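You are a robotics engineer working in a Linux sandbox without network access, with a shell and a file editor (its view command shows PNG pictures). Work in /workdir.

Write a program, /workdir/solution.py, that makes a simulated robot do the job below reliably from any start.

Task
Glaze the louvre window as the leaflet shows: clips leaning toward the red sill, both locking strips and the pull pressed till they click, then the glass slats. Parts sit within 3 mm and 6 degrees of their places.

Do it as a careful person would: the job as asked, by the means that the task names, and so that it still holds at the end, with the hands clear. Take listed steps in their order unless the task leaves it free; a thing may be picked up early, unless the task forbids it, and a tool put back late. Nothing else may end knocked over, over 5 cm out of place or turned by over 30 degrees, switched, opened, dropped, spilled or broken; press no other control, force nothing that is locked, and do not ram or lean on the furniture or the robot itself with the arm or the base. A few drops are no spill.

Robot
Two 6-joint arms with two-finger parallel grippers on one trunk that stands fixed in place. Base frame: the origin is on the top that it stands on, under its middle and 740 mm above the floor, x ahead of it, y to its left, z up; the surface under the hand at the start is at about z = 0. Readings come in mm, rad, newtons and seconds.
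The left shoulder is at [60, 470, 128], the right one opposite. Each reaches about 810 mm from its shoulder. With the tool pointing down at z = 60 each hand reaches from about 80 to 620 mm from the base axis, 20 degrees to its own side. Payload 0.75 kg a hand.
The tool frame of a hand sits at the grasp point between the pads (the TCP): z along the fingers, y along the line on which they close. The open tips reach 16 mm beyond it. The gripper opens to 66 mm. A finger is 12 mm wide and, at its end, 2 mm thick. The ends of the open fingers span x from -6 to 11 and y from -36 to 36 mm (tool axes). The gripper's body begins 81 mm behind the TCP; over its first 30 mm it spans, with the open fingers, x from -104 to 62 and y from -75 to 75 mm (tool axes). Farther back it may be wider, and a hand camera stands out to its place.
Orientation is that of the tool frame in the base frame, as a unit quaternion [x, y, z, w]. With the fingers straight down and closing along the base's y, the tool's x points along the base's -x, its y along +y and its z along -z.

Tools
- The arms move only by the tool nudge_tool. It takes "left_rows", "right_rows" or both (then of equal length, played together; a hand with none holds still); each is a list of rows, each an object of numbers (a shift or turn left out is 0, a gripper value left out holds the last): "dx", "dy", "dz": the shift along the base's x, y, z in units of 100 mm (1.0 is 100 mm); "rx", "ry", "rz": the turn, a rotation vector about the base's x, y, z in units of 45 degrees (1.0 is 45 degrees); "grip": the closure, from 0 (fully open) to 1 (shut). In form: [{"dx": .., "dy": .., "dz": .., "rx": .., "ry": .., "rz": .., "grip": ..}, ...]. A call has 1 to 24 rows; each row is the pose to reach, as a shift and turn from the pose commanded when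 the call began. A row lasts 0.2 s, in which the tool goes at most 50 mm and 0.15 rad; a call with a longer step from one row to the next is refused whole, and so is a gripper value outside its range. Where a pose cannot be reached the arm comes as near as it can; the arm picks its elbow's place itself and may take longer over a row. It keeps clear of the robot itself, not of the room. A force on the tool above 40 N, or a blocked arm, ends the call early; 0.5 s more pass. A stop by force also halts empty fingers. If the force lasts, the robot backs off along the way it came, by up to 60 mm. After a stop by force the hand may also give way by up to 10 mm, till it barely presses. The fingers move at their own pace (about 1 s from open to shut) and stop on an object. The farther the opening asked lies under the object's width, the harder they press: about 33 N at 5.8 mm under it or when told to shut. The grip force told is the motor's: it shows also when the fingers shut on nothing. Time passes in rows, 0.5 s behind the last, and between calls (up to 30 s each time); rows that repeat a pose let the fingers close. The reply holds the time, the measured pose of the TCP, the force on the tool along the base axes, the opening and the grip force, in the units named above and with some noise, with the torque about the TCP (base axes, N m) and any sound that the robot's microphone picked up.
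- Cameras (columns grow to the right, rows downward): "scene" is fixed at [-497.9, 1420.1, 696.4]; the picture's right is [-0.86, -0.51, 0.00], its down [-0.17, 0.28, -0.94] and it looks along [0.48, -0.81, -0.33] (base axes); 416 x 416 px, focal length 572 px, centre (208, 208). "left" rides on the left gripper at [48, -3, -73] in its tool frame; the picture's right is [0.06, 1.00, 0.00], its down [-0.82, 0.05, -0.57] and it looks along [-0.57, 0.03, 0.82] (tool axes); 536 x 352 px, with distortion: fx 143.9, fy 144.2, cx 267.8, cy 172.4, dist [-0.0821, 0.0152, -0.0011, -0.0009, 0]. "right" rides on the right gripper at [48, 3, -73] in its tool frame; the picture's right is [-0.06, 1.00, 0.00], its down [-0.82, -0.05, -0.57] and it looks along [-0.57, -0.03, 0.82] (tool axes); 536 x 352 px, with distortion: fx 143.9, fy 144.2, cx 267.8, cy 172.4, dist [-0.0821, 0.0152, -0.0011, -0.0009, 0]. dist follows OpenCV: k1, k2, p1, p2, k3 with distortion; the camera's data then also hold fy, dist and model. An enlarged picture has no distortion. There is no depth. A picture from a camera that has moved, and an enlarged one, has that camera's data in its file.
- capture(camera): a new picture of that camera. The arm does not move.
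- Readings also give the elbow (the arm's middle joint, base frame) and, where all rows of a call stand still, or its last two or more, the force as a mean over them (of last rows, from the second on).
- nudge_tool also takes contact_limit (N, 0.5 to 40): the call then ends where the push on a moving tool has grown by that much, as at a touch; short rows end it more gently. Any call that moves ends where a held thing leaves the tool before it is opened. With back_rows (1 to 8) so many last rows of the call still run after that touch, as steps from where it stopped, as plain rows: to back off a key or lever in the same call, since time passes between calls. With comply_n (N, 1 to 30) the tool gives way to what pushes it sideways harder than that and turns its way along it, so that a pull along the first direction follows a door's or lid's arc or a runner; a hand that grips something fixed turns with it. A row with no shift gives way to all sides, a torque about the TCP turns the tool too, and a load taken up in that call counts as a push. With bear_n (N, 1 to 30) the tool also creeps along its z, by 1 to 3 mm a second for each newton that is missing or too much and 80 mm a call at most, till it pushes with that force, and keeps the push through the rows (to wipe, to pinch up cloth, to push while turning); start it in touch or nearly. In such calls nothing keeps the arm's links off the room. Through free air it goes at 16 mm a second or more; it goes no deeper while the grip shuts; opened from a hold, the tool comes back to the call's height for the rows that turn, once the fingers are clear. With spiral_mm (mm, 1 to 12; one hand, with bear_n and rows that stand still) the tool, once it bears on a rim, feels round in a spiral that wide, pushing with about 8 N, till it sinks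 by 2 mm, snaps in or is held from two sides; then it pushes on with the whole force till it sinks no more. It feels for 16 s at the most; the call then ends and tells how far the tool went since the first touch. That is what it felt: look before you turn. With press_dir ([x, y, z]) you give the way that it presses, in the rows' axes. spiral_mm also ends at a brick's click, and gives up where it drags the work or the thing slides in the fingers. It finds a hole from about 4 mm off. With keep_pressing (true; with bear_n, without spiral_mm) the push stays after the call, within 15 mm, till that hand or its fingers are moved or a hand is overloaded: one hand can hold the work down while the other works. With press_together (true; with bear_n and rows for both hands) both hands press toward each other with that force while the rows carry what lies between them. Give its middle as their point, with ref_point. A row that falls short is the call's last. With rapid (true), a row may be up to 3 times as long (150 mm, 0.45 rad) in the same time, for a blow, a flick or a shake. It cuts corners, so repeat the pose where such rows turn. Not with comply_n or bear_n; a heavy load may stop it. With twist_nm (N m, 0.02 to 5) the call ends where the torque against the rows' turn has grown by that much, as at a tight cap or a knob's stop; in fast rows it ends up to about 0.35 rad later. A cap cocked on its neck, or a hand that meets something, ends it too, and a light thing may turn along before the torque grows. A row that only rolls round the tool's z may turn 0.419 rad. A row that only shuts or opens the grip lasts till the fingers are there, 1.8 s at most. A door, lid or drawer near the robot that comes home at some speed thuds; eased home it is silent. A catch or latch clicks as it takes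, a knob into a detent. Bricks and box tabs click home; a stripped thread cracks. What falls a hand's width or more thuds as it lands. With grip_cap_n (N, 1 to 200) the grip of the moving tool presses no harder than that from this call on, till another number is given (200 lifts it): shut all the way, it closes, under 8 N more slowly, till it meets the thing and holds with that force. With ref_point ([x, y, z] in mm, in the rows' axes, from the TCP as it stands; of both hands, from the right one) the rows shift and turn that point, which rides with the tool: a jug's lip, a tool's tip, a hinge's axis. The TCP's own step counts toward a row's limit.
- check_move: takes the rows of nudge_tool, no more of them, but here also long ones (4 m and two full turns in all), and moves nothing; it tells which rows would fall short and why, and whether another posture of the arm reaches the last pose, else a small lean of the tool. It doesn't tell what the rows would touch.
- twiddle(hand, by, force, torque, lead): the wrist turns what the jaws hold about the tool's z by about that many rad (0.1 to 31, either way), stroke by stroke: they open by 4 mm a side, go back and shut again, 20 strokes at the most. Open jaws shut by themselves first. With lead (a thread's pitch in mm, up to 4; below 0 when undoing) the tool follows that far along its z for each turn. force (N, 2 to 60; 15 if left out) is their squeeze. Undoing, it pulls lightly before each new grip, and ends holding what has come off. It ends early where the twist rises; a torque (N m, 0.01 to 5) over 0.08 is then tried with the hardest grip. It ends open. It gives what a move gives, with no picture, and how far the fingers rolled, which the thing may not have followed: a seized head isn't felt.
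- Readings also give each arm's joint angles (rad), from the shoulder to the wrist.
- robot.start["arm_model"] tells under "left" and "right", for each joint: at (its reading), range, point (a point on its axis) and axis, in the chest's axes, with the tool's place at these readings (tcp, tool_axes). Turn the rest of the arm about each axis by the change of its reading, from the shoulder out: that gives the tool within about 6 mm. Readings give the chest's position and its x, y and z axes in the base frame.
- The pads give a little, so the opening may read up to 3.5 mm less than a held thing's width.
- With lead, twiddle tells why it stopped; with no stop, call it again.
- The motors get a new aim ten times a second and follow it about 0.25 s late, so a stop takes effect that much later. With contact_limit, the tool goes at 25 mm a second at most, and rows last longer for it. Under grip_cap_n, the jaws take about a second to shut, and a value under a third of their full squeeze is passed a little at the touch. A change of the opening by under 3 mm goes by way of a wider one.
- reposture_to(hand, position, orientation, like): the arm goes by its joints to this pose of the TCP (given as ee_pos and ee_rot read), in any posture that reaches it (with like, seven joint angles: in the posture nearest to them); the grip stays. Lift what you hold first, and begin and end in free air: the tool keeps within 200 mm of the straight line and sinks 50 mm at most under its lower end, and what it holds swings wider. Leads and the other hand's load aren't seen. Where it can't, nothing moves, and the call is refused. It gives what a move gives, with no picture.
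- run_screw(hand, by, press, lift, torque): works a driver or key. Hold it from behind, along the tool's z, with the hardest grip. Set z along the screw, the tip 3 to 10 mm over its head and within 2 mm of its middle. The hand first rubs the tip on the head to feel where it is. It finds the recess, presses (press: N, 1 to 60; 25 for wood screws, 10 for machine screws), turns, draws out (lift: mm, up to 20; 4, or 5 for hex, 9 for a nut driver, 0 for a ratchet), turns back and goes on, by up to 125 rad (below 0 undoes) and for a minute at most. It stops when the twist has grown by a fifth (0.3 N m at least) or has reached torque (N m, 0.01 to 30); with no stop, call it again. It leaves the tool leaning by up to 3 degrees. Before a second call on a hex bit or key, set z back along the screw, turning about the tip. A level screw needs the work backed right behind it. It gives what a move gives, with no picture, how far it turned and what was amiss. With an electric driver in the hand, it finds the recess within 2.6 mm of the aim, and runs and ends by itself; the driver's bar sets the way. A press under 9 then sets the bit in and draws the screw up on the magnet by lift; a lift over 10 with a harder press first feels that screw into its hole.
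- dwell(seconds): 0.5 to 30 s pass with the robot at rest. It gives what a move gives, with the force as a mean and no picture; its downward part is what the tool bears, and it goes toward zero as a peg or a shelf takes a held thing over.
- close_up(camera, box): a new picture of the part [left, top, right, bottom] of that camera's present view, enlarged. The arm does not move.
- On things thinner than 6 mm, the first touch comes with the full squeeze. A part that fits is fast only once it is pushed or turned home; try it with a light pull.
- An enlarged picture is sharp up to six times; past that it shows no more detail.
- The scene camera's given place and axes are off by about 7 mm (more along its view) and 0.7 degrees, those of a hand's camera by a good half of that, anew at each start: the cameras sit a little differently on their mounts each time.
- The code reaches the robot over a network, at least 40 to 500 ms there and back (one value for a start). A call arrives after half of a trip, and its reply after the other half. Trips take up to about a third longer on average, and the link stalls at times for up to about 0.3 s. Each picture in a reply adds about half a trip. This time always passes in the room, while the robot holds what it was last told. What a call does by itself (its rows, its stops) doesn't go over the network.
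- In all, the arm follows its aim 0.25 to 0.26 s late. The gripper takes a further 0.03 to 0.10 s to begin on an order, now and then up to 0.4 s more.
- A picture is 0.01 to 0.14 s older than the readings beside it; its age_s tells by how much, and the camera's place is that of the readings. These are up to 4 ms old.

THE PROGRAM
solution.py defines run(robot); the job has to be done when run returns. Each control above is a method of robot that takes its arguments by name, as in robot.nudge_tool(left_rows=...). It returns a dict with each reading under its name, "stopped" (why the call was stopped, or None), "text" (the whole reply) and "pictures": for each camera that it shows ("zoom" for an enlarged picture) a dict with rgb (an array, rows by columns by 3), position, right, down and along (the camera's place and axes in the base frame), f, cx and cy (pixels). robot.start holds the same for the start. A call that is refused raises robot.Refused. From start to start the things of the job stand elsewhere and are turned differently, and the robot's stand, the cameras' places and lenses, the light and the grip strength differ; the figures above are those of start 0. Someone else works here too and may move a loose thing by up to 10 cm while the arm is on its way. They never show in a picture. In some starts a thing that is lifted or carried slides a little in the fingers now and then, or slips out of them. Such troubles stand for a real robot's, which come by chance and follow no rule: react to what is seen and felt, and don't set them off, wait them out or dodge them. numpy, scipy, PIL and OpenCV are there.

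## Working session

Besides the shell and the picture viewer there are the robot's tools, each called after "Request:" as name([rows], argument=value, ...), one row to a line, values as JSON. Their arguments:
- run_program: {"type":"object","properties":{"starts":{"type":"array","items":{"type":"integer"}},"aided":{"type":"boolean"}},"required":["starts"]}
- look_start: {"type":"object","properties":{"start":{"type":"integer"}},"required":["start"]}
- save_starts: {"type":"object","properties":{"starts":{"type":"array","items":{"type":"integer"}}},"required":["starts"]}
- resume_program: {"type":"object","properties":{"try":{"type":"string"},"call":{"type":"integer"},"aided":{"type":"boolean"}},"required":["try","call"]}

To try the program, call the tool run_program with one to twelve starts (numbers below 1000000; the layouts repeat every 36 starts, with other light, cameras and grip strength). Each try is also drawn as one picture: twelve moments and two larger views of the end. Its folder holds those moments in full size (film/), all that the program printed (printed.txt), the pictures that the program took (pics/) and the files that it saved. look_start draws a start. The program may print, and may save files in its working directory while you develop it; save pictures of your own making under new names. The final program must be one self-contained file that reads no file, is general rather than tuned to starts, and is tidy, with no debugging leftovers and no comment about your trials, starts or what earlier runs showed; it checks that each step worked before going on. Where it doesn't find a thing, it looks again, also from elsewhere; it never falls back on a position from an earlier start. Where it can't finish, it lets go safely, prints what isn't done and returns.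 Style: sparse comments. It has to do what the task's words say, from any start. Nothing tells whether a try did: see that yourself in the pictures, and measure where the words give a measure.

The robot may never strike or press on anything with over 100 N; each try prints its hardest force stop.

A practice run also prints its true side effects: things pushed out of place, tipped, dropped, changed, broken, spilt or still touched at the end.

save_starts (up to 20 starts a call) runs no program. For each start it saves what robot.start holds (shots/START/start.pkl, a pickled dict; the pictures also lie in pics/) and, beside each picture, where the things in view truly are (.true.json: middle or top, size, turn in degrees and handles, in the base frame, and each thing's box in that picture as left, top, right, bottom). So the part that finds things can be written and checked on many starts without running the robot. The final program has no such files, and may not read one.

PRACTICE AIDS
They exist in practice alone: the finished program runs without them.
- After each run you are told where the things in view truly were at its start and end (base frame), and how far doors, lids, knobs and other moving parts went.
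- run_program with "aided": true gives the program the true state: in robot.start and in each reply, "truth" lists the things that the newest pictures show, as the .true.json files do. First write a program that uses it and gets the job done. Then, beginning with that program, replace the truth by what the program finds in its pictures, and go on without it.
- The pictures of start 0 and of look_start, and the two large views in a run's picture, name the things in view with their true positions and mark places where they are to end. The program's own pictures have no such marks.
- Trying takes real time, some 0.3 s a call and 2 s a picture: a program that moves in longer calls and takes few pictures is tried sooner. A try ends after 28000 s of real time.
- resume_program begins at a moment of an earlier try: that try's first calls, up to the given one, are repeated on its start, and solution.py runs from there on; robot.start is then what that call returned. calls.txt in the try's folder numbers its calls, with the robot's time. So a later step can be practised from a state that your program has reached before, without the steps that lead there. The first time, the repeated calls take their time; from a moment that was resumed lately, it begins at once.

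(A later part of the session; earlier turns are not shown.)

Request:
run_program(starts=[109,113,114,118,119,120,123,126,127,135])

```text
start 109: the program ran to its end; ended at 888 s after 442 calls; force stops 0; side effects: none; picture: runs/027_start109/film.png
truly, at the start (base frame, mm): louvre window frame middle [278.0, 143.0, 20.0], turned -89.0 degrees; slat clip middle [60.0, -332.0, 11.0], turned -72.0 degrees; slat clip middle [493.0, -221.0, 11.0], turned 92.0 degrees; slat clip middle [322.0, -196.0, 27.0], turned 108.0 degrees; slat clip middle [547.0, -296.0, 11.0], turned 96.0 degrees; slat clip middle [69.0, -206.0, 11.0], turned 69.0 degrees; slat clip middle [270.0, -409.0, 11.0], turned -73.0 degrees; glass slat middle [205.0, 465.0, 51.0], turned -90.0 degrees; glass slat middle [265.0, 465.0, 51.0], turned -90.0 degrees; glass slat middle [325.0, 465.0, 51.0], turned -90.0 degrees; locking strip middle [305.0, -58.0, 16.0], turned -90.0 degrees; locking strip middle [305.0, -112.0, 16.0], turned -90.0 degrees; brass pull middle [469.0, 16.0, 18.0], turned -87.0 degrees; leaflet middle [626.0, 172.0, 133.0], turned -90.0 degrees
truly, at the end (base frame, mm): louvre window frame middle [283.0, 145.0, 20.0], turned -91.0 degrees; slat clip middle [370.0, 263.0, 52.0], turned -91.0 degrees; slat clip middle [220.0, 265.0, 52.0], turned -91.0 degrees; slat clip middle [295.0, 264.0, 52.0], turned -91.0 degrees; slat clip middle [366.0, 25.0, 52.0], turned -91.0 degrees; slat clip middle [217.0, 27.0, 52.0], turned -91.0 degrees; slat clip middle [292.0, 26.0, 52.0], turned -91.0 degrees; glass slat middle [205.0, 465.0, 51.0], turned -90.0 degrees; glass slat middle [265.0, 465.0, 51.0], turned -90.0 degrees; glass slat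 middle [325.0, 465.0, 51.0], turned -90.0 degrees; locking strip middle [291.0, 279.0, 42.0], turned -91.0 degrees; locking strip middle [287.0, 11.0, 42.0], turned 89.0 degrees; brass pull middle [160.0, 147.0, 49.0], turned -41.0 degrees
Stopped: no free path for the right arm. Not fitted: slat, slat, slat

start 113: the program ran to its end; ended at 1276 s after 682 calls; force stops 9, the hardest at 44 N; side effects: none; picture: runs/027_start113/film.png
truly, at the start (base frame, mm): louvre window frame middle [370.0, 151.0, 20.0], turned 87.0 degrees; slat clip middle [494.0, -189.0, 13.0], turned -6.0 degrees; slat clip middle [466.0, -242.0, 13.0], turned -155.0 degrees; slat clip middle [141.0, -245.0, 11.0], turned -38.0 degrees; slat clip middle [65.0, -322.0, 11.0], turned -87.0 degrees; slat clip middle [128.0, -128.0, 11.0], turned 33.0 degrees; slat clip middle [205.0, -253.0, 14.0], turned -50.0 degrees; glass slat middle [205.0, 465.0, 51.0], turned -90.0 degrees; glass slat middle [265.0, 465.0, 51.0], turned -90.0 degrees; glass slat middle [325.0, 465.0, 51.0], turned -90.0 degrees; locking strip middle [305.0, -58.0, 16.0], turned -90.0 degrees; locking strip middle [400.0, -108.0, 16.0], turned -88.0 degrees; brass pull middle [340.0, -356.0, 18.0], turned 57.0 degrees; leaflet middle [641.0, 159.0, 133.0], turned -89.0 degrees
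truly, at the end (base frame, mm): louvre window frame middle [371.0, 152.0, 20.0], turned 87.0 degrees; slat clip middle [354.0, 34.0, 52.0], turned 87.0 degrees; slat clip middle [429.0, 30.0, 52.0], turned 87.0 degrees; slat clip middle [279.0, 38.0, 52.0], turned 87.0 degrees; slat clip middle [293.0, 276.0, 52.0], turned 87.0 degrees; slat clip middle [443.0, 268.0, 52.0], turned 87.0 degrees; slat clip middle [368.0, 271.0, 52.0], turned 87.0 degrees; glass slat middle [443.0, 149.0, 63.0], turned 87.0 degrees; glass slat middle [368.0, 152.0, 63.0], turned 87.0 degrees; glass slat middle [293.0, 156.0, 63.0], turned -93.0 degrees; locking strip middle [357.0, 19.0, 42.0], turned -93.0 degrees; locking strip middle [373.0, 286.0, 42.0], turned -93.0 degrees; brass pull middle [494.0, 145.0, 49.0], turned -11.0 degrees
The window is glazed.

start 114: the program ran to its end; ended at 1614 s after 822 calls; force stops 0; side effects: none; picture: runs/027_start114/film.png
truly, at the start (base frame, mm): louvre window frame middle [356.0, 185.0, 20.0], turned 180.0 degrees; slat clip middle [211.0, -202.0, 12.0], turned -128.0 degrees; slat clip middle [160.0, -21.0, 11.0], turned -147.0 degrees; slat clip middle [425.0, 8.0, 29.0], turned 175.0 degrees; slat clip middle [201.0, -351.0, 11.0], turned -70.0 degrees; slat clip middle [357.0, -111.0, 13.0], turned -132.0 degrees; slat clip middle [129.0, -150.0, 11.0], turned 24.0 degrees; glass slat middle [255.0, 465.0, 51.0], turned -90.0 degrees; glass slat middle [315.0, 465.0, 51.0], turned -90.0 degrees; glass slat middle [375.0, 465.0, 51.0], turned -90.0 degrees; locking strip middle [355.0, -58.0, 16.0], turned -90.0 degrees; locking strip middle [592.0, -220.0, 10.0], turned 109.0 degrees; brass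 pull middle [459.0, -311.0, 18.0], turned -75.0 degrees; leaflet middle [659.0, 136.0, 133.0], turned -86.0 degrees
truly, at the end (base frame, mm): louvre window frame middle [394.0, 156.0, 20.0], turned 177.0 degrees; slat clip middle [512.0, 139.0, 52.0], turned 177.0 degrees; slat clip middle [508.0, 64.0, 52.0], turned 177.0 degrees; slat clip middle [517.0, 214.0, 52.0], turned 177.0 degrees; slat clip middle [271.0, 77.0, 52.0], turned 177.0 degrees; slat clip middle [279.0, 227.0, 52.0], turned 177.0 degrees; slat clip middle [275.0, 152.0, 52.0], turned 177.0 degrees; glass slat middle [398.0, 228.0, 63.0], turned -3.0 degrees; glass slat middle [394.0, 153.0, 63.0], turned 177.0 degrees; glass slat middle [390.0, 78.0, 63.0], turned 177.0 degrees; locking strip middle [528.0, 142.0, 42.0], turned 177.0 degrees; locking strip middle [260.0, 157.0, 42.0], turned -3.0 degrees; brass pull middle [401.0, 279.0, 49.0], turned -16.0 degrees
The window is glazed.

start 118: the program ran to its end; ended at 931 s after 468 calls; force stops 0; side effects: none; picture: runs/027_start118/film.png
truly, at the start (base frame, mm): louvre window frame middle [371.0, -25.0, 20.0], turned 179.0 degrees; slat clip middle [333.0, -384.0, 14.0], turned -80.0 degrees; slat clip middle [228.0, -513.0, 11.0], turned -50.0 degrees; slat clip middle [606.0, -353.0, 11.0], turned 116.0 degrees; slat clip middle [405.0, -508.0, 11.0], turned 127.0 degrees; slat clip middle [66.0, -120.0, 11.0], turned -102.0 degrees; slat clip middle [479.0, -387.0, 11.0], turned -52.0 degrees; glass slat middle [255.0, 315.0, 51.0], turned -90.0 degrees; glass slat middle [315.0, 315.0, 51.0], turned -90.0 degrees; glass slat middle [375.0, 315.0, 51.0], turned -90.0 degrees; locking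 strip middle [355.0, -208.0, 16.0], turned -90.0 degrees; locking strip middle [355.0, -262.0, 16.0], turned -90.0 degrees; brass pull middle [71.0, -228.0, 18.0], turned -102.0 degrees; leaflet middle [687.0, -97.0, 133.0], turned -88.0 degrees
truly, at the end (base frame, mm): louvre window frame middle [370.0, -24.0, 20.0], turned 179.0 degrees; slat clip middle [491.0, 38.0, 52.0], turned 179.0 degrees; slat clip middle [489.0, -37.0, 52.0], turned 179.0 degrees; slat clip middle [488.0, -112.0, 52.0], turned 179.0 degrees; slat clip middle [253.0, 43.0, 52.0], turned 179.0 degrees; slat clip middle [250.0, -107.0, 52.0], turned 179.0 degrees; slat clip middle [252.0, -32.0, 52.0], turned 179.0 degrees; glass slat middle [373.0, 48.0, 63.0], turned 179.0 degrees; glass slat middle [369.0, -102.0, 63.0], turned 179.0 degrees; glass slat middle [371.0, -27.0, 63.0], turned 179.0 degrees; locking strip middle [236.0, -28.0, 42.0], turned -1.0 degrees; locking strip middle [504.0, -33.0, 42.0], turned -1.0 degrees; brass pull middle [373.0, 99.0, 49.0], turned 131.0 degrees
The window is glazed.

start 119: the program ran to its end; ended at 1521 s after 769 calls; force stops 0; side effects: none; picture: runs/027_start119/film.png
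truly, at the start (base frame, mm): louvre window frame middle [396.0, -88.0, 20.0], turned -89.0 degrees; slat clip middle [338.0, -573.0, 13.0], turned -39.0 degrees; slat clip middle [370.0, -455.0, 14.0], turned -90.0 degrees; slat clip middle [535.0, -298.0, 11.0], turned 169.0 degrees; slat clip middle [311.0, -402.0, 12.0], turned 122.0 degrees; slat clip middle [47.0, -244.0, 11.0], turned -114.0 degrees; slat clip middle [115.0, -601.0, 11.0], turned -90.0 degrees; glass slat middle [255.0, 215.0, 51.0], turned -90.0 degrees; glass slat middle [315.0, 215.0, 51.0], turned -90.0 degrees; glass slat middle [375.0, 215.0, 51.0], turned -90.0 degrees; locking strip middle [355.0, -308.0, 16.0], turned -90.0 degrees; locking strip middle [355.0, -362.0, 16.0], turned -90.0 degrees; brass pull middle [628.0, -380.0, 18.0], turned -161.0 degrees
truly, at the end (base frame, mm): louvre window frame middle [366.0, -99.0, 20.0], turned -82.0 degrees; slat clip middle [360.0, 21.0, 52.0], turned -82.0 degrees; slat clip middle [434.0, 31.0, 52.0], turned -82.0 degrees; slat clip middle [286.0, 10.0, 52.0], turned -82.0 degrees; slat clip middle [392.0, -215.0, 52.0], turned -82.0 degrees; slat clip middle [318.0, -225.0, 52.0], turned -81.0 degrees; slat clip middle [466.0, -205.0, 52.0], turned -82.0 degrees; glass slat middle [294.0, -109.0, 63.0], turned -82.0 degrees; glass slat middle [369.0, -98.0, 63.0], turned -82.0 degrees; glass slat middle [443.0, -88.0, 63.0], turned -82.0 degrees; locking strip middle [390.0, -231.0, 42.0], turned 98.0 degrees; locking strip middle [354.0, 35.0, 42.0], turned 98.0 degrees; brass pull middle [244.0, -115.0, 49.0], turned 128.0 degrees
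The window is glazed.

start 120: the program ran to its end; ended at 1353 s after 687 calls; force stops 6, the hardest at 46 N; side effects: none; picture: runs/027_start120/film.png
truly, at the start (base frame, mm): louvre window frame middle [347.0, 85.0, 20.0], turned 0.0 degrees; slat clip middle [314.0, -387.0, 11.0], turned 173.0 degrees; slat clip middle [381.0, -433.0, 11.0], turned -31.0 degrees; slat clip middle [617.0, -123.0, 11.0], turned 126.0 degrees; slat clip middle [143.0, -202.0, 11.0], turned 64.0 degrees; slat clip middle [351.0, -294.0, 16.0], turned -48.0 degrees; slat clip middle [553.0, -272.0, 11.0], turned 120.0 degrees; glass slat middle [255.0, 415.0, 51.0], turned -90.0 degrees; glass slat middle [315.0, 415.0, 51.0], turned -90.0 degrees; glass slat middle [375.0, 415.0, 51.0], turned -90.0 degrees; locking strip middle [261.0, -97.0, 16.0], turned -92.0 degrees; locking strip middle [361.0, -206.0, 14.0], turned 81.0 degrees; brass pull middle [145.0, -342.0, 18.0], turned -152.0 degrees; leaflet middle [673.0, 204.0, 133.0], turned -84.0 degrees
truly, at the end (base frame, mm): louvre window frame middle [347.0, 84.0, 20.0], turned 0.0 degrees; slat clip middle [228.0, 95.0, 52.0], turned 0.0 degrees; slat clip middle [228.0, 20.0, 52.0], turned 0.0 degrees; slat clip middle [228.0, 170.0, 52.0], turned 0.0 degrees; slat clip middle [466.0, 19.0, 52.0], turned 1.0 degrees; slat clip middle [466.0, 169.0, 52.0], turned 0.0 degrees; slat clip middle [466.0, 94.0, 52.0], turned 0.0 degrees; glass slat middle [347.0, 87.0, 63.0], turned 0.0 degrees; glass slat middle [347.0, 162.0, 63.0], turned 0.0 degrees; glass slat middle [347.0, 12.0, 63.0], turned 0.0 degrees; locking strip middle [213.0, 91.0, 42.0], turned -180.0 degrees; locking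 strip middle [481.0, 90.0, 42.0], turned 180.0 degrees; brass pull middle [347.0, -39.0, 49.0], turned -12.0 degrees
The window is glazed.

start 123: the program ran to its end; ended at 1310 s after 629 calls; force stops 1, the hardest at 40 N; side effects: louvre black1 on the floor; louvre frame is still touched; louvre black3 is still touched; louvre strip1 is still touched; picture: runs/027_start123/film.png
truly, at the start (base frame, mm): louvre window frame middle [289.0, 124.0, 20.0], turned -90.0 degrees; slat clip middle [562.0, -62.0, 11.0], turned 119.0 degrees; slat clip middle [86.0, -179.0, 11.0], turned -55.0 degrees; slat clip middle [486.0, -352.0, 11.0], turned -91.0 degrees; slat clip middle [44.0, -324.0, 11.0], turned -35.0 degrees; slat clip middle [464.0, -399.0, 11.0], turned -114.0 degrees; slat clip middle [212.0, -379.0, 11.0], turned -114.0 degrees; glass slat middle [255.0, 415.0, 51.0], turned -90.0 degrees; glass slat middle [315.0, 415.0, 51.0], turned -90.0 degrees; glass slat middle [375.0, 415.0, 51.0], turned -90.0 degrees; locking strip middle [311.0, -54.0, 10.0], turned 95.0 degrees; locking strip middle [355.0, -162.0, 16.0], turned -90.0 degrees; brass pull middle [536.0, -268.0, 18.0], turned -115.0 degrees; leaflet middle [640.0, 202.0, 133.0], turned -86.0 degrees
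truly, at the end (base frame, mm): louvre window frame middle [234.0, 442.0, 126.0], turned -159.0 degrees; slat clip middle [309.0, 569.0, 99.0], turned -160.0 degrees; slat clip middle [325.0, 502.0, 67.0], turned -156.0 degrees; slat clip middle [340.0, 435.0, 37.0], turned -159.0 degrees; slat clip middle [116.0, 339.0, 8.0], turned 157.0 degrees; slat clip middle [132.0, 527.0, 91.0], turned -165.0 degrees; glass slat middle [256.0, 606.0, 48.0], turned -90.0 degrees; glass slat middle [313.0, 623.0, 48.0], turned -89.0 degrees; glass slat middle [376.0, 590.0, 49.0], turned -90.0 degrees; locking strip middle [109.0, 416.0, 97.0], turned 164.0 degrees; locking strip middle [344.0, 500.0, 70.0], turned 21.0 degrees; brass pull middle [536.0, -268.0, 18.0], turned -115.0 degrees
Stopped: the left arm stopped: stopped in row 3 (left hand): the arm was blocked (upper arm on something outside); the commanded pose is now the measured one. Not fitted: strip, pull, slat, slat, slat

start 126: the program ran to its end; ended at 1313 s after 676 calls; force stops 4, the hardest at 44 N; side effects: none; picture: runs/027_start126/film.png
truly, at the start (base frame, mm): louvre window frame middle [264.0, 139.0, 20.0], turned 5.0 degrees; slat clip middle [567.0, -190.0, 11.0], turned 103.0 degrees; slat clip middle [166.0, -353.0, 11.0], turned -95.0 degrees; slat clip middle [418.0, -302.0, 11.0], turned -23.0 degrees; slat clip middle [140.0, -283.0, 12.0], turned 129.0 degrees; slat clip middle [347.0, -314.0, 13.0], turned 75.0 degrees; glass slat middle [205.0, 465.0, 51.0], turned -90.0 degrees; glass slat middle [265.0, 465.0, 51.0], turned -90.0 degrees; glass slat middle [325.0, 465.0, 51.0], turned -90.0 degrees; locking strip middle [305.0, -58.0, 16.0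], turned -90.0 degrees; locking strip middle [305.0, -112.0, 16.0], turned -90.0 degrees; brass pull middle [508.0, -109.0, 18.0], turned 71.0 degrees; leaflet middle [624.0, 221.0, 133.0], turned -96.0 degrees
truly, at the end (base frame, mm): louvre window frame middle [264.0, 138.0, 20.0], turned 5.0 degrees; slat clip middle [144.0, 137.0, 52.0], turned 5.0 degrees; slat clip middle [137.0, 212.0, 52.0], turned 5.0 degrees; slat clip middle [389.0, 85.0, 52.0], turned 6.0 degrees; slat clip middle [374.0, 234.0, 52.0], turned 6.0 degrees; glass slat middle [271.0, 67.0, 63.0], turned -175.0 degrees; glass slat middle [264.0, 141.0, 63.0], turned 5.0 degrees; glass slat middle [257.0, 216.0, 63.0], turned 5.0 degrees; locking strip middle [130.0, 132.0, 42.0], turned 5.0 degrees; locking strip middle [397.0, 157.0, 42.0], turned -175.0 degrees; brass pull middle [275.0, 16.0, 49.0], turned 132.0 degrees
The window is glazed.

start 127: the program ran to its end; ended at 1131 s after 513 calls; force stops 0; side effects: none; picture: runs/027_start127/film.png
truly, at the start (base frame, mm): louvre window frame middle [320.0, 172.0, 20.0], turned -88.0 degrees; slat clip middle [444.0, -226.0, 11.0], turned 9.0 degrees; slat clip middle [136.0, 29.0, 11.0], turned 94.0 degrees; slat clip middle [519.0, -266.0, 11.0], turned 8.0 degrees; slat clip middle [189.0, -42.0, 11.0], turned 158.0 degrees; slat clip middle [559.0, -143.0, 11.0], turned -158.0 degrees; slat clip middle [329.0, -397.0, 11.0], turned -73.0 degrees; glass slat middle [255.0, 465.0, 51.0], turned -90.0 degrees; glass slat middle [315.0, 465.0, 51.0], turned -90.0 degrees; glass slat middle [375.0, 465.0, 51.0], turned -90.0 degrees; locking strip middle [145.0, -312.0, 10.0], turned 72.0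 degrees; locking strip middle [355.0, -112.0, 16.0], turned -90.0 degrees; brass pull middle [222.0, -213.0, 13.0], turned 134.0 degrees; leaflet middle [613.0, 141.0, 133.0], turned -95.0 degrees
truly, at the end (base frame, mm): louvre window frame middle [322.0, 172.0, 20.0], turned -89.0 degrees; slat clip middle [329.0, 291.0, 52.0], turned -89.0 degrees; slat clip middle [254.0, 289.0, 52.0], turned -89.0 degrees; slat clip middle [404.0, 293.0, 52.0], turned -89.0 degrees; slat clip middle [259.0, 51.0, 52.0], turned -89.0 degrees; slat clip middle [409.0, 55.0, 52.0], turned -89.0 degrees; slat clip middle [334.0, 53.0, 52.0], turned -89.0 degrees; glass slat middle [249.0, 170.0, 63.0], turned -89.0 degrees; glass slat middle [324.0, 172.0, 63.0], turned -89.0 degrees; glass slat middle [399.0, 174.0, 63.0], turned 91.0 degrees; locking strip middle [330.0, 38.0, 42.0], turned -89.0 degrees; locking strip middle [325.0, 306.0, 42.0], turned 91.0 degrees; brass pull middle [199.0, 169.0, 49.0], turned -12.0 degrees
The window is glazed.

start 135: the program ran to its end; ended at 1121 s after 552 calls; force stops 0; side effects: none; picture: runs/027_start135/film.png
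truly, at the start (base frame, mm): louvre window frame middle [353.0, 87.0, 20.0], turned -92.0 degrees; slat clip middle [425.0, -422.0, 11.0], turned 33.0 degrees; slat clip middle [541.0, -232.0, 11.0], turned -158.0 degrees; slat clip middle [495.0, -360.0, 11.0], turned -26.0 degrees; slat clip middle [225.0, -409.0, 11.0], turned -27.0 degrees; slat clip middle [38.0, -249.0, 11.0], turned -47.0 degrees; slat clip middle [278.0, -265.0, 14.0], turned -25.0 degrees; glass slat middle [255.0, 415.0, 51.0], turned -90.0 degrees; glass slat middle [315.0, 415.0, 51.0], turned -90.0 degrees; glass slat middle [375.0, 415.0, 51.0], turned -90.0 degrees; locking strip middle [355.0, -108.0, 16.0], turned -90.0 degrees; locking strip middle [355.0, -162.0, 16.0], turned -90.0 degrees; brass pull middle [395.0, -298.0, 21.0], turned -142.0 degrees; leaflet middle [665.0, 21.0, 133.0], turned -99.0 degrees
truly, at the end (base frame, mm): louvre window frame middle [354.0, 87.0, 20.0], turned -92.0 degrees; slat clip middle [367.0, 206.0, 52.0], turned -92.0 degrees; slat clip middle [442.0, 203.0, 52.0], turned -92.0 degrees; slat clip middle [292.0, 208.0, 52.0], turned -92.0 degrees; slat clip middle [360.0, -32.0, 52.0], turned -91.0 degrees; slat clip middle [435.0, -34.0, 52.0], turned -91.0 degrees; slat clip middle [285.0, -30.0, 52.0], turned -91.0 degrees; glass slat middle [281.0, 89.0, 63.0], turned -92.0 degrees; glass slat middle [356.0, 87.0, 63.0], turned 88.0 degrees; glass slat middle [431.0, 85.0, 63.0], turned -92.0 degrees; locking strip middle [356.0, -47.0, 42.0], turned 88.0 degrees; locking strip middle [363.0, 221.0, 42.0], turned 88.0 degrees; brass pull middle [231.0, 90.0, 49.0], turned 107.0 degrees
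The window is glazed.
```

```bash
cd /workdir; cp -r src /tmp/src_027; for s in 109 113 114 118 119 120 123 126 127 135; do echo "== $s"; grep -E '^(!!|cpu|> press)|heard' runs/027_start$s/log.txt | cut -c1-170; grep END runs/027_start$s/log.txt | tail -1 | cut -c1-150; done
```

```text
== 109
!!  the white clip is not made out in the hand
!!  the white clip had to be moved into the open
   #350 nudge_tool | None | heard: snap
> press #388 t771 cpu73 ('strip', [286.0, 7.0, 43.0])
   #393 nudge_tool | None | heard: snap
   #424 nudge_tool | None | heard: snap
!!  no free path for the right arm
!!  no free path for the right arm
!!  no free path for the right arm
!!  no free path for the right arm
!!  no free path for the right arm
!!  no free path for the right arm
!!  no free path for the right arm
!!  no free path for the right arm
!!  no free path for the right arm
!!  no free path for the right arm
!!  no free path for the right arm
!!  no free path for the right arm
cpu 84.540597217 mem 242
END 8 0.90 off 0.9 apart 1.4 turned 1.3 [ 0.47 -0.87  0.35 -1.15 -0.49  0.  ] 3 pic 106
== 113
!!  the white clip is not made out in the hand
!!  the frame is not where it was
!!  the black clip had to be moved into the open
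   #328 nudge_tool | None | heard: snap
> press #377 t721 cpu66 ('strip', [370.0, 284.0, 44.0])
   #382 nudge_tool | None | heard: snap
!!  the pull had to be moved into the open
   #442 nudge_tool | None | heard: snap
!!  the left arm stopped: stopped in row 7 (left hand): the force on the tool passed its limit at 40 N (the readings are from after the stop); the commanded pose is now t
!!  the left arm stopped: stopped in row 7 (left hand): the force on the tool passed its limit at 40 N (the readings are from after the stop); the commanded pose is now t
!!  the left arm stopped: stopped in row 7 (left hand): the force on the tool passed its limit at 41 N (the readings are from after the stop); the commanded pose is now t
!!  the left arm stopped: stopped in row 8 (left hand): the force on the tool passed its limit at 41 N (the readings are from after the stop); the commanded pose is now t
!!  the left arm stopped: stopped in row 7 (left hand): the force on the tool passed its limit at 42 N (the readings are from after the stop); the commanded pose is now t
!!  the left arm stopped: stopped in row 8 (left hand): the force on the tool passed its limit at 44 N (the readings are from after the stop); the commanded pose is now t
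!!  the left arm stopped: stopped in row 7 (left hand): the force on the tool passed its limit at 43 N (the readings are from after the stop); the commanded pose is now t
!!  the left arm stopped: stopped in row 7 (left hand): the force on the tool passed its limit at 42 N (the readings are from after the stop); the commanded pose is now t
!!  the left arm stopped: stopped in row 8 (left hand): the force on the tool passed its limit at 41 N (the readings are from after the stop); the commanded pose is now t
cpu 91.395318344 mem 300
END 11 0.69 off 0.3 apart 0.7 turned 0.4 [-0.11 -0.03  0.23  0.29 -0.01  0.22] 3 pic 171
== 114
> press #274 t539 cpu58 ('strip', [492.0, 182.0, 41.0])
   #281 nudge_tool | None | heard: snap
!!  the strip was not held so that it could go in
!!  the strip was not held so that it could go in
!!  the strip was not held so that it could go in
!!  the strip was not held so that it could go in
!!  the strip was not held so that it could go in
!!  the strip does not go in
!!  the strip does not go in
   #626 nudge_tool | None | heard: snap
!!  the pull had to be moved into the open
   #691 nudge_tool | None | heard: snap
!!  the frame is not where it was
cpu 120.413808934 mem 306
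END 11 0.79 off 0.8 apart 1.0 turned 0.3 [ 0.33 -0.1   0.72  0.2  -0.04  0.16] 3 pic 233
== 118
> press #284 t550 cpu57 ('strip', [508.0, -33.0, 41.0])
   #292 nudge_tool | None | heard: snap
   #326 nudge_tool | None | heard: snap
   #358 nudge_tool | None | heard: snap
cpu 72.678036249 mem 290
END 11 0.79 off 1.8 apart 2.1 turned 0.4 [ 1.2   0.6   1.24 -0.37 -0.03 -0.17] 3 pic 115
== 119
!!  no black clip is in sight
!!  the black clip had to be moved into the open
!!  the strip does not go in
!!  the frame is not where it was
> press #576 t1136 cpu78 ('strip', [350.0, 36.0, 43.0])
   #582 nudge_tool | None | heard: snap
   #617 nudge_tool | None | heard: snap
   #648 nudge_tool | None | heard: snap
cpu 96.470577457 mem 269
END 11 0.73 off 0.8 apart 1.0 turned 0.3 [-0.73  0.21  0.34 -0.21  0.08  0.13] 3 pic 179
== 120
!!  the white clip is not made out in the hand
!!  no free path for the right arm
!!  the black clip had to be moved into the open
!!  no free path for the right arm
> press #351 t699 cpu70 ('strip', [216.0, 92.0, 40.0])
   #356 nudge_tool | None | heard: snap
!!  the strip had to be moved into the open
> press #425 t840 cpu78 ('strip', [485.0, 92.0, 42.0])
   #430 nudge_tool | None | heard: snap
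   #459 nudge_tool | None | heard: snap
!!  the left arm stopped: stopped in row 12 (left hand): the force on the tool passed its limit at 46 N (the readings are from after the stop); the commanded pose is now 
!!  the left arm stopped: stopped in row 7 (left hand): the force on the tool passed its limit at 40 N (the readings are from after the stop); the commanded pose is now t
!!  the left arm stopped: stopped in row 11 (left hand): the force on the tool passed its limit at 42 N (the readings are from after the stop); the commanded pose is now 
!!  the left arm stopped: stopped in row 7 (left hand): the force on the tool passed its limit at 40 N (the readings are from after the stop); the commanded pose is now t
!!  the left arm stopped: stopped in row 5 (left hand): the force on the tool passed its limit at 40 N (the readings are from after the stop); the commanded pose is now t
!!  the left arm stopped: stopped in row 10 (left hand): the force on the tool passed its limit at 40 N (the readings are from after the stop); the commanded pose is now 
cpu 98.11388561 mem 279
END 11 0.83 off 1.3 apart 1.8 turned 0.7 [-0.38 -0.67 -1.1  -0.67 -0.14 -0.02] 3 pic 166
== 123
> press #335 t704 cpu60 ('strip', [285.0, 257.0, 44.0])
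   #341 nudge_tool | None | heard: snap
> press #381 t796 cpu63 ('strip', [289.0, -12.0, 40.0])
> press #394 t825 cpu64 ('strip', [289.0, -12.0, 40.0])
> press #405 t848 cpu64 ('strip', [289.0, -12.0, 40.0])
> press #417 t874 cpu64 ('strip', [285.0, 257.0, 44.0])
> press #425 t894 cpu64 ('strip', [285.0, 257.0, 44.0])
> press #430 t904 cpu65 ('strip', [285.0, 257.0, 44.0])
!!  the strip does not sit in its place
!!  the strip is not where it was
!!  the strip is not where it was
!!  the strip is not where it was
!!  the strip is not where it was
!!  the strip is not where it was
!!  the fingers met something at the strip
!!  the left arm stopped: stopped in row 19 (left hand): the force on the tool passed its limit at 40 N (the readings are from after the stop); the commanded pose is now 
   #553 nudge_tool | stopped in row 1 (left hand): the held thing left the tool; the commanded pose is now the measured one | the left upper arm leant on something, up to
!!  the right arm stopped: stopped in row 1 (left hand): the held thing left the tool; the commanded pose is now the measured one
!!  the strip is not made out in the hand
!!  the strip is not where it was
!!  the left arm stopped: stopped in row 11 (left hand): the arm was blocked (upper arm on something outside); the commanded pose is now the measured one
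!!  the left arm stopped: stopped in row 3 (left hand): the arm was blocked (upper arm on something outside); the commanded pose is now the measured one
!!  the left arm stopped: stopped in row 3 (left hand): the arm was blocked (upper arm on something outside); the commanded pose is now the measured one
!!  the left arm stopped: stopped in row 4 (left hand): the arm was blocked (upper arm on something outside); the commanded pose is now the measured one
!!  the left arm stopped: stopped in row 3 (left hand): the arm was blocked (upper arm on something outside); the commanded pose is now the measured one
!!  the left arm stopped: stopped in row 3 (left hand): the arm was blocked (upper arm on something outside); the commanded pose is now the measured one
!!  the left arm stopped: stopped in row 3 (left hand): the arm was blocked (upper arm on something outside); the commanded pose is now the measured one
cpu 122.595206999 mem 275
END 7 0.83 off 4.5 apart 6.3 turned 1.7 [ 4.49 -0.51  0.25  0.65 -1.5   0.55] 1 pic 92
== 126
!!  the frame is not where it was
!!  the frame is not where it was
!!  no free path for the right arm
> press #354 t696 cpu69 ('strip', [123.0, 129.0, 43.0])
   #360 nudge_tool | None | heard: snap
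!!  the strip was not held so that it could go in
!!  the strip was not held so that it could go in
> press #448 t894 cpu78 ('strip', [392.0, 156.0, 42.0])
   #453 nudge_tool | None | heard: snap
   #490 nudge_tool | None | heard: snap
!!  the slat is not where it was
!!  the left arm stopped: stopped in row 4 (left hand): the force on the tool passed its limit at 40 N (the readings are from after the stop); the commanded pose is now t
!!  the left arm stopped: stopped in row 4 (left hand): the force on the tool passed its limit at 40 N (the readings are from after the stop); the commanded pose is now t
!!  the left arm stopped: stopped in row 4 (left hand): the force on the tool passed its limit at 44 N (the readings are from after the stop); the commanded pose is now t
!!  the left arm stopped: stopped in row 4 (left hand): the force on the tool passed its limit at 40 N (the readings are from after the stop); the commanded pose is now t
cpu 99.304177118 mem 306
END 11 0.86 off 1.0 apart 1.5 turned 0.8 [ 0.56  0.64 -0.56  0.84  0.08 -0.05] 3 pic 166
== 127
!!  the white clip is not made out in the hand
> press #326 t723 cpu59 ('strip', [326.0, 306.0, 43.0])
   #331 nudge_tool | None | heard: snap
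   #371 nudge_tool | None | heard: snap
   #404 nudge_tool | None | heard: snap
cpu 75.744738267 mem 248
END 11 0.77 off 2.0 apart 2.1 turned 0.1 [-0.81  0.7   1.75 -0.1   0.02  0.04] 3 pic 124
== 135
!!  the white clip is not made out in the hand
!!  the left arm stopped: stopped in row 18 (left hand): the arm was blocked (hand on the other arm); the commanded pose is now the measured one
   #345 nudge_tool | None | heard: snap
> press #384 t776 cpu64 ('strip', [362.0, -44.0, 41.0])
   #389 nudge_tool | None | heard: snap
   #434 nudge_tool | None | heard: snap
cpu 78.461971622 mem 277
END 11 0.80 off 2.1 apart 2.6 turned 0.5 [-0.23  0.63  2.03 -0.49  0.16 -0.01] 3 pic 138
```

View /workdir/runs/027_start123/film.png

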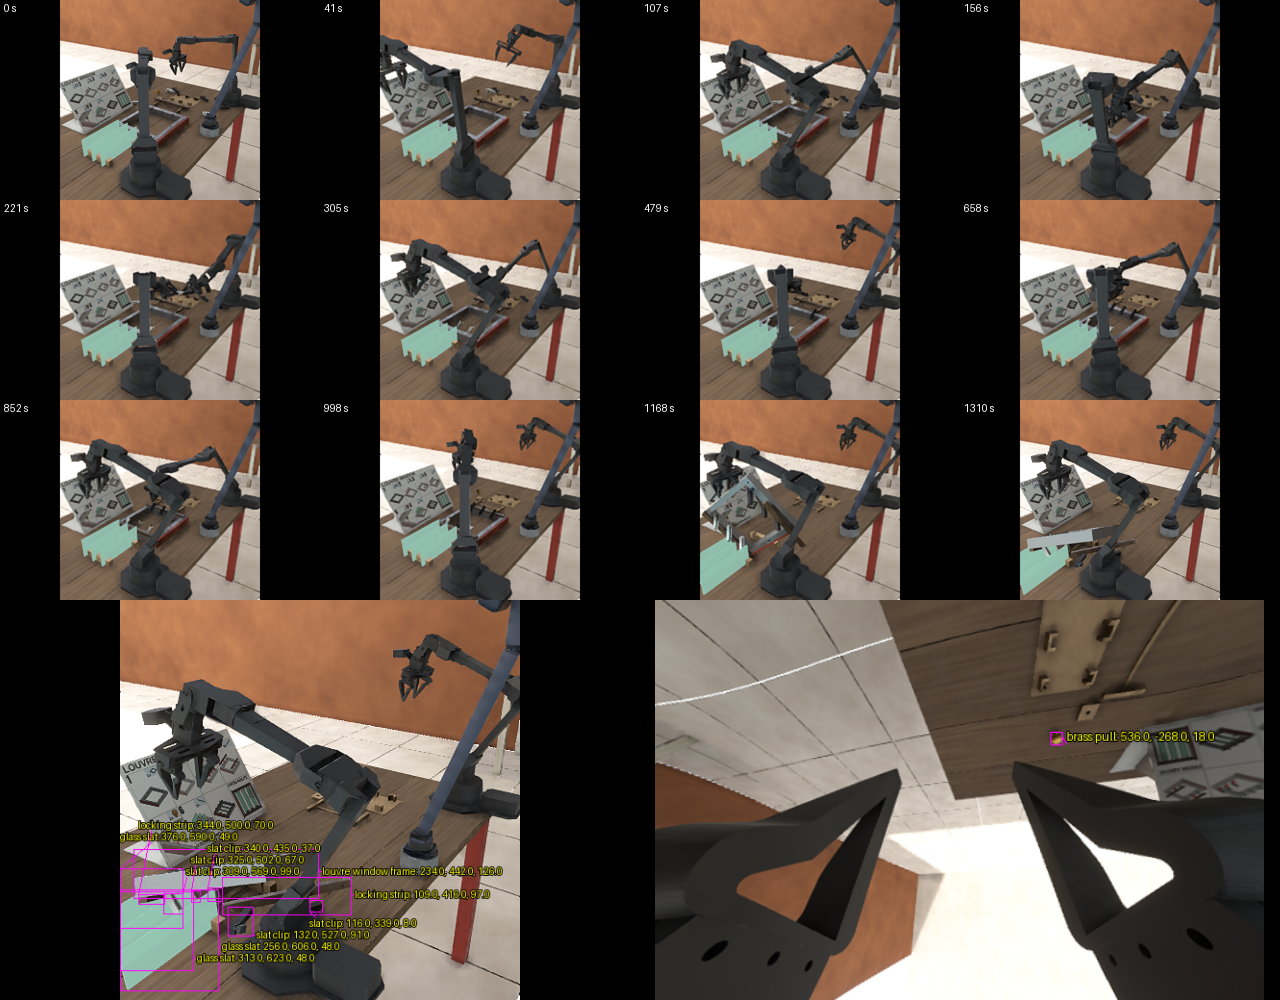

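```bash
cd /workdir && cat src/e_arm.py
```

```text
# ---------------------------------------------------------------- the arms

# How far a joint trails its command: fixed, by its load, by friction, and by friction under load.
LAG = np.array([(0, 0, -5.7, 0), (0, 2.8, -3, -1.2), (0, 2.9, -2, -1.3),
                (0, 11, -2.7, -2.5), (0, 4, -1.7, -2.5), (0, 0, -5.3, 0)]) * 1e-3
LAG_DOUBT = np.array([(1, 0, 1.5, 0), (1.5, .4, 1.5, .3), (2, .6, 2, .4),
                      (1, 2, 1, 1), (1, 1.5, 1, 1), (1, 0, 1.5, 0)])[..., None] ** 2 * np.eye(4) * 1e-6
LINK_BALLS = ((1, (0, 0, 0), 60), (1, (0, 0, 100), 35), (1, (0, 0, 160), 35), (1, (0, 0, 220), 40),
              (1, (20, 0, 285), 60), (2, (0, 0, 0), 55), (2, (0, 0, 60), 35), (2, (0, 0, 110), 30),
              (2, (0, 0, 160), 36), (2, (0, 0, 205), 38), (2, (0, 0, 255), 40), (2, (0, 0, 300), 42))
OPEN = 66.


class Arm:
    """One arm: its readings, its calibration and its motion."""

    def __init__(self, rig, name):
        self.rig, self.name, self.side = rig, name, 1 if name == 'left' else -1
        along = unit([-.5735, .034 * self.side, .8182])
        down = unit(np.cross(along, [.0595 * self.side, 1, 0]))
        self.given_mount = pose(np.c_[np.cross(down, along), down, along], [47.7, -2.8 * self.side, -73.1])
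        self.mount = self.given_mount
        self.errors = np.zeros(23)
        self.lag, self.lag_doubt = LAG, LAG_DOUBT
        self.camera_offsets = []
        self.aim = self.held = self.table = self.way_out = None
        self.update()
        self.sighted = self.q

    @property
    def other(self):
        return self.rig.arms[self.side > 0]

    @property
    def width(self):
        return self.rig.reading[self.name + '_gripper_width']

    @property
    def push(self):
        return self.rig.reading[self.name + '_force'][2]

    def update(self):
        """Joint values, made finer by the reading of the tool's pose."""
        reading, s = self.rig.reading, self.side
        q = np.array(reading[self.name + '_joint angles'])[[0, 1, 3, 4, 5, 6]] * [-s, 1, 1, -s, 1, -s]
        T = pose(Rotation.from_quat(reading[self.name + '_ee_rot']).as_matrix(), reading[self.name + '_ee_pos'])
        F, J, weight = forward(s, q), jacobian(s, q), spread(.1, .06) ** -2
        miss = np.r_[T[:3, 3] - F[:3, 3], untwist(T @ inv(F))[3:]]
        self.q = q + np.linalg.solve(J.T * weight @ J + np.eye(6) * 4e6, J.T @ (weight * miss))

    def corrections(self, q, errors):
        """Joint offsets and flex, and the pose error of the arm's foot."""
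        flex = np.r_[0, errors[6:11]] if errors.ndim == 1 else np.c_[np.zeros(len(errors)), errors[:, 6:11]]
        foot = pose(p=shoulder(self.side))
        return errors[..., :6] + flex * gravity(self.side, q), foot @ twist(errors[..., 11:17]) @ inv(foot)

    def tool(self, q=None, errors=None):
        """True pose of the tool at these joint readings."""
        q = self.q if q is None else q
        errors = self.errors if errors is None else errors
        offsets, foot = self.corrections(q, errors)
        return foot @ forward(self.side, q + offsets) @ twist(errors[..., 17:])

    def solve(self, T):
        """Joint readings at which the tool truly has this pose."""
        q = inverse(self.side, inv(self.corrections(self.q, self.errors)[1]) @ T @ inv(twist(self.errors[17:])))
        return q - self.corrections(q, self.errors)[0]

    def balls(self, q, width=None, held=None):
        hand = hand_balls(self.width if width is None else width)
        if held:
            part, grip = held
            hand = np.r_[hand, np.c_[apply(grip, part.balls[:, :3]), part.balls[:, 3]]]
        links = chain(self.side, q + self.errors[:6])
        centres = [apply(links[..., k, :, :], [at]) for k, at, _ in LINK_BALLS]
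        centres.append(apply(self.tool(q), hand[:, :3]))
        return np.concatenate(centres, -2), np.r_[[r for *_, r in LINK_BALLS], hand[:, 3]]

    def room(self, q, bodies, width=None, held=None, alone=False):
        """Gap (up to 30 mm) to the bodies and to the other arm; negative out of reach."""
        centres, radii = self.balls(q, width, held)
        gap = clearance(centres[..., 4:, :], radii[4:], bodies + FIXTURES)
        first = len(LINK_BALLS)
        gap = np.minimum(gap, ball_gap(centres[..., :5, :], radii[:5], centres[..., first - 1:, :], radii[first - 1:]))
        if not alone:
            gap = np.minimum(gap, ball_gap(centres, radii, *self.other.balls(self.other.q, held=self.other.held)))
        return np.where(slack(q) > 0, gap, -99)

    def sync(self):
        """Make the commanded pose known again by naming it outright."""
        aim = self.aim_for(self.q, np.zeros(6))
        T = forward(self.side, aim)
        self.rig.call('reposture_to', hand=self.name, position=T[:3, 3].tolist(),
                      orientation=Rotation.from_matrix(T[:3, :3]).as_quat().tolist())
        self.aim = aim

    def loads(self, q, way):
        torque = gravity(self.side, q, self.held[0].mass if self.held else 0)
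        return np.stack(np.broadcast_arrays(1., torque, way, way * abs(torque)), -1)

    def aim_for(self, q, way):
        """Command that makes up for sag and for friction in joints that move this way."""
        return q - (self.loads(q, way) * self.lag).sum(-1)

    def play(self, aims, opening=None, **options):
        """Command these joint values, one to a row."""
        rows = [self.aim]
        for aim in aims:
            a, b = forward(self.side, np.array([rows[-1], aim]))
            n = int(max(norm(a[:3, 3] - b[:3, 3]) / 47, angle(a, b) / 8.2)) + 1
            rows += list(np.linspace(rows[-1], aim, n + 1)[1:])
        rows = np.array(rows[1:])
        grip = {} if opening is None else {'grip': float(np.clip(1 - opening / OPEN, 0, 1))}
        while len(rows):
            start, T = forward(self.side, self.aim), forward(self.side, rows[:24])
            T = T[:np.r_[angle(T, start) > 160, True].argmax()]
            steps = np.c_[(T[:, :3, 3] - start[:3, 3]) / 100, untwist(T @ inv(start))[:, 3:] / (np.pi / 4)]
            steps = [dict(zip(('dx', 'dy', 'dz', 'rx', 'ry', 'rz'), step), **grip) for step in steps.tolist()]
            reply = self.rig.call('nudge_tool', **{self.name + '_rows': steps}, **options)
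            self.aim, rows = rows[len(T) - 1], rows[len(T):]
            if reply['stopped'] or 'out of reach' in reply['text']:
                self.sync()
                self.other.sync()
                raise Trouble(f"the {self.name} arm stopped: {reply['stopped'] or 'out of reach'}")

    def follow(self, path, pace=1., opening=None):
        """Run along a joint path, easing in and out of each leg."""
        aims = []
        for a, b in zip(path, path[1:]):
            T = forward(self.side, np.linspace(a, b, 30))
            length = np.r_[0, np.maximum(norm(np.diff(T[:, :3, 3], axis=0), axis=1) / 45,
                                         angle(T[1:], T[:-1]) / 7.8).cumsum()] / pace + np.arange(30) * 1e-6
            ease = min(1., length[-1] / 2)
            marks = np.r_[ease * .5, np.linspace(ease, length[-1] - ease, int(length[-1] - 2 * ease) + 2)[1:],
                          length[-1] - ease * .3, length[-1]][-2 if length[-1] < .7 else 0:]
            share = np.interp(marks, length, np.linspace(0, 1, 30))
            aims += list(self.aim_for(a + share[:, None] * (b - a), np.clip((b - a) / .004, -1, 1)))
        self.play(aims + aims[-1:], opening)
        self.learn(b, np.clip((b - a) / .004, -1, 1))

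    def glide(self, *targets, step=4., opening=None, free=True):
        """Move in straight lines through these poses of the tool; in free air, learn from the miss."""
        q, here, aims = self.q, self.tool(), []
        for T in targets:
            change = untwist(inv(here) @ T)
            n = int(max(norm(change[:3]), 120 * norm(change[3:])) / step) + 1
            path = np.r_[[q], self.solve(here @ twist(np.linspace(0, 1, n + 1)[1:, None] * change))]
            if slack(path[1:]).min() < -.06 or abs(np.diff(path, axis=0)).max() > .4:
                raise Trouble(f'the {self.name} arm does not reach')
            ways = np.clip(np.diff(path, axis=0) * n / .0015, -1, 1)
            aims += list(self.aim_for(path[1:], ways))
            q, here = path[-1], T
        self.play(aims + aims[-1:], opening)
        if free:
            self.learn(q, ways[-1])

    def learn(self, q, way):
        miss, loads = self.q - q, self.loads(q, way)
        cross = (self.lag_doubt @ loads[..., None])[..., 0]
        gain = cross * ((abs(way) > .99) * (abs(miss) < .02) / ((cross * loads).sum(1) + 1e-5))[:, None]
        self.lag = self.lag + gain * miss[:, None]
        self.lag_doubt = self.lag_doubt - gain[:, :, None] * cross[:, None] + .005 * LAG_DOUBT

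    def settle(self, T, points, tolerance, tries=4):
        """Glide to a pose, and again until these points of the tool are near enough to their places."""
        for _ in range(tries):
            self.glide(T)
            if norm(apply(self.tool(), points) - apply(T, points), axis=-1).max() < tolerance:
                break

    def back_off(self):
        """Leave close quarters by the way that was noted for it."""
        T, self.way_out = self.way_out, None
        if T is not None:
            self.glide(T, step=7, free=False)

    def fingers(self, opening):
        self.play([self.aim] * 2, opening)

    def route(self, goal, bodies):
        """A collision-free joint path, by way of one or two other postures if need be."""
        def room(q):
            return self.room(q, bodies, held=self.held)

        ends = np.array([self.q, goal])
        allowed = np.minimum(room(ends) - 1.5, 18)

        def free(a, b):
            n = int(abs(b - a) @ [40, 40, 35, 15, 20, 8]) + 3
            q = np.linspace(a, b, n)[1:-1]
            away = (abs(q[:, None] - ends) @ [400, 400, 350, 150, 200, 80])
            need = np.minimum((allowed + .08 * away).min(1), 18)
            return all((room(q[k::4]) > need[k::4]).all() for k in range(min(4, len(q))))

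        if free(*ends):
            return list(ends)
        tools = self.tool(ends)
        near = [self.solve(shift(z=up) @ tools @ shift(z=-back))
                for up, back in ((40, 0), (0, 50), (90, 0), (50, 50), (160, 0), (110, 70), (240, 0))]
        vias = np.r_[np.concatenate(near), [self.rest(), (near[4][0] + near[4][1]) / 2]]
        for attempt in range(3):
            if attempt:
                extra = ends[0] + RNG.random((40, 1)) * (ends[1] - ends[0]) + RNG.normal(size=(40, 6)) * .3 * attempt
                vias = np.r_[vias, extra - [0, .25, .1, 0, 0, 0]]
            vias = vias[room(vias) > 12]
            checked = {}

            def leg(i, j):
                if (i, j) not in checked:
                    checked[i, j] = free(nodes[i], nodes[j])
                return checked[i, j]

            nodes = np.r_[ends, vias]
            cost = (abs(nodes[:, None] - nodes) * [2, 2, 2, 1, 1, 1]).max(-1) + .3
            options = [(0, i, 1) for i in range(2, len(nodes))]
            options += [(0, i, j, 1) for i, j in product(range(2, len(nodes)), repeat=2) if i != j]
            for option in sorted(options, key=lambda o: cost[o[:-1], o[1:]].sum()):
                if len(checked) > 150:
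                    break
                if leg(*option[:2]) and leg(*option[-2:]) and leg(*option[1:3]):
                    return list(nodes[list(option)])
        raise Trouble(f'no free path for the {self.name} arm')

    def go(self, q, bodies, opening=None):
        self.way_out = None
        self.follow(self.route(q, bodies), .6 if self.held and self.held[0].mass > .1 else 1, opening)

    def facing(self, eye, target, roll, slant=7):
        """Joint values that put the camera at eye and the target above the fingertips in its picture."""
        ahead = unit(np.subtract(target, eye))
        side = unit(np.cross(ahead, -rz(roll)[..., :3, 0]))
        T = pose(np.stack([np.cross(side, ahead), side, ahead], -1), eye) @ ry(slant)
        return self.solve(T @ shift(*-self.mount[:3, 3]))

    def viewpoint(self, points, distance, bodies, dislike, hiding):
        """A free posture that shows the points from about this far; dislike rates directions to the eye."""
        target, n = points.mean(0), 4000
        toward = unit(RNG.normal(size=(n, 3)))
        toward[:, 2] = abs(toward[:, 2])
        far = np.exp(abs(RNG.normal(size=n)) * .5)
        eyes = target + toward * (distance * far)[:, None]
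        q = self.facing(eyes, target, RNG.uniform(0, 360, n), RNG.uniform(0, 20, n))
        cost = dislike(toward) + 1.5 * np.log(far) + .25 * (abs(q - self.q) * [2, 2, 2, 1, 1, 1]).max(1)
        order, best = np.flatnonzero(slack(q) > .04), []
        order = order[np.argsort(cost[order])]
        for first in range(0, len(order), 60):
            if len(best) < 40:
                k = order[first:first + 60]
                best += list(k[self.room(q[k], bodies) > 20])
        if not best:
            raise Trouble(f'the {self.name} camera has no viewpoint')
        centres, radii = self.other.balls(self.other.q)
        for k in best:
            tool = self.tool(q[k])
            seen = apply(inv(tool @ self.mount), points)
            hidden = (abs(seen[:, :2]) > seen[:, 2:] * (1.4, 1.15)).any(1)
            for solid, T in hiding + [(hand_solid(round(OPEN)), tool)]:
                hidden |= solid.hides(apply(inv(T), points), apply(inv(T), eyes[k]))
            ray, offset = unit(eyes[k] - points), centres[:, None] - points
            along = np.clip((offset * ray).sum(2), 0, norm(eyes[k] - target))
            hidden |= (norm(offset - along[..., None] * ray, axis=2) < radii[:, None]).any(0)
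            cost[k] += 5 * hidden.mean()
        return q[min(best, key=lambda k: cost[k])]

    def rest(self, turn=.1):
        return np.array([turn * self.side, -.55, 1.75, 0, 1.6, 0])
```

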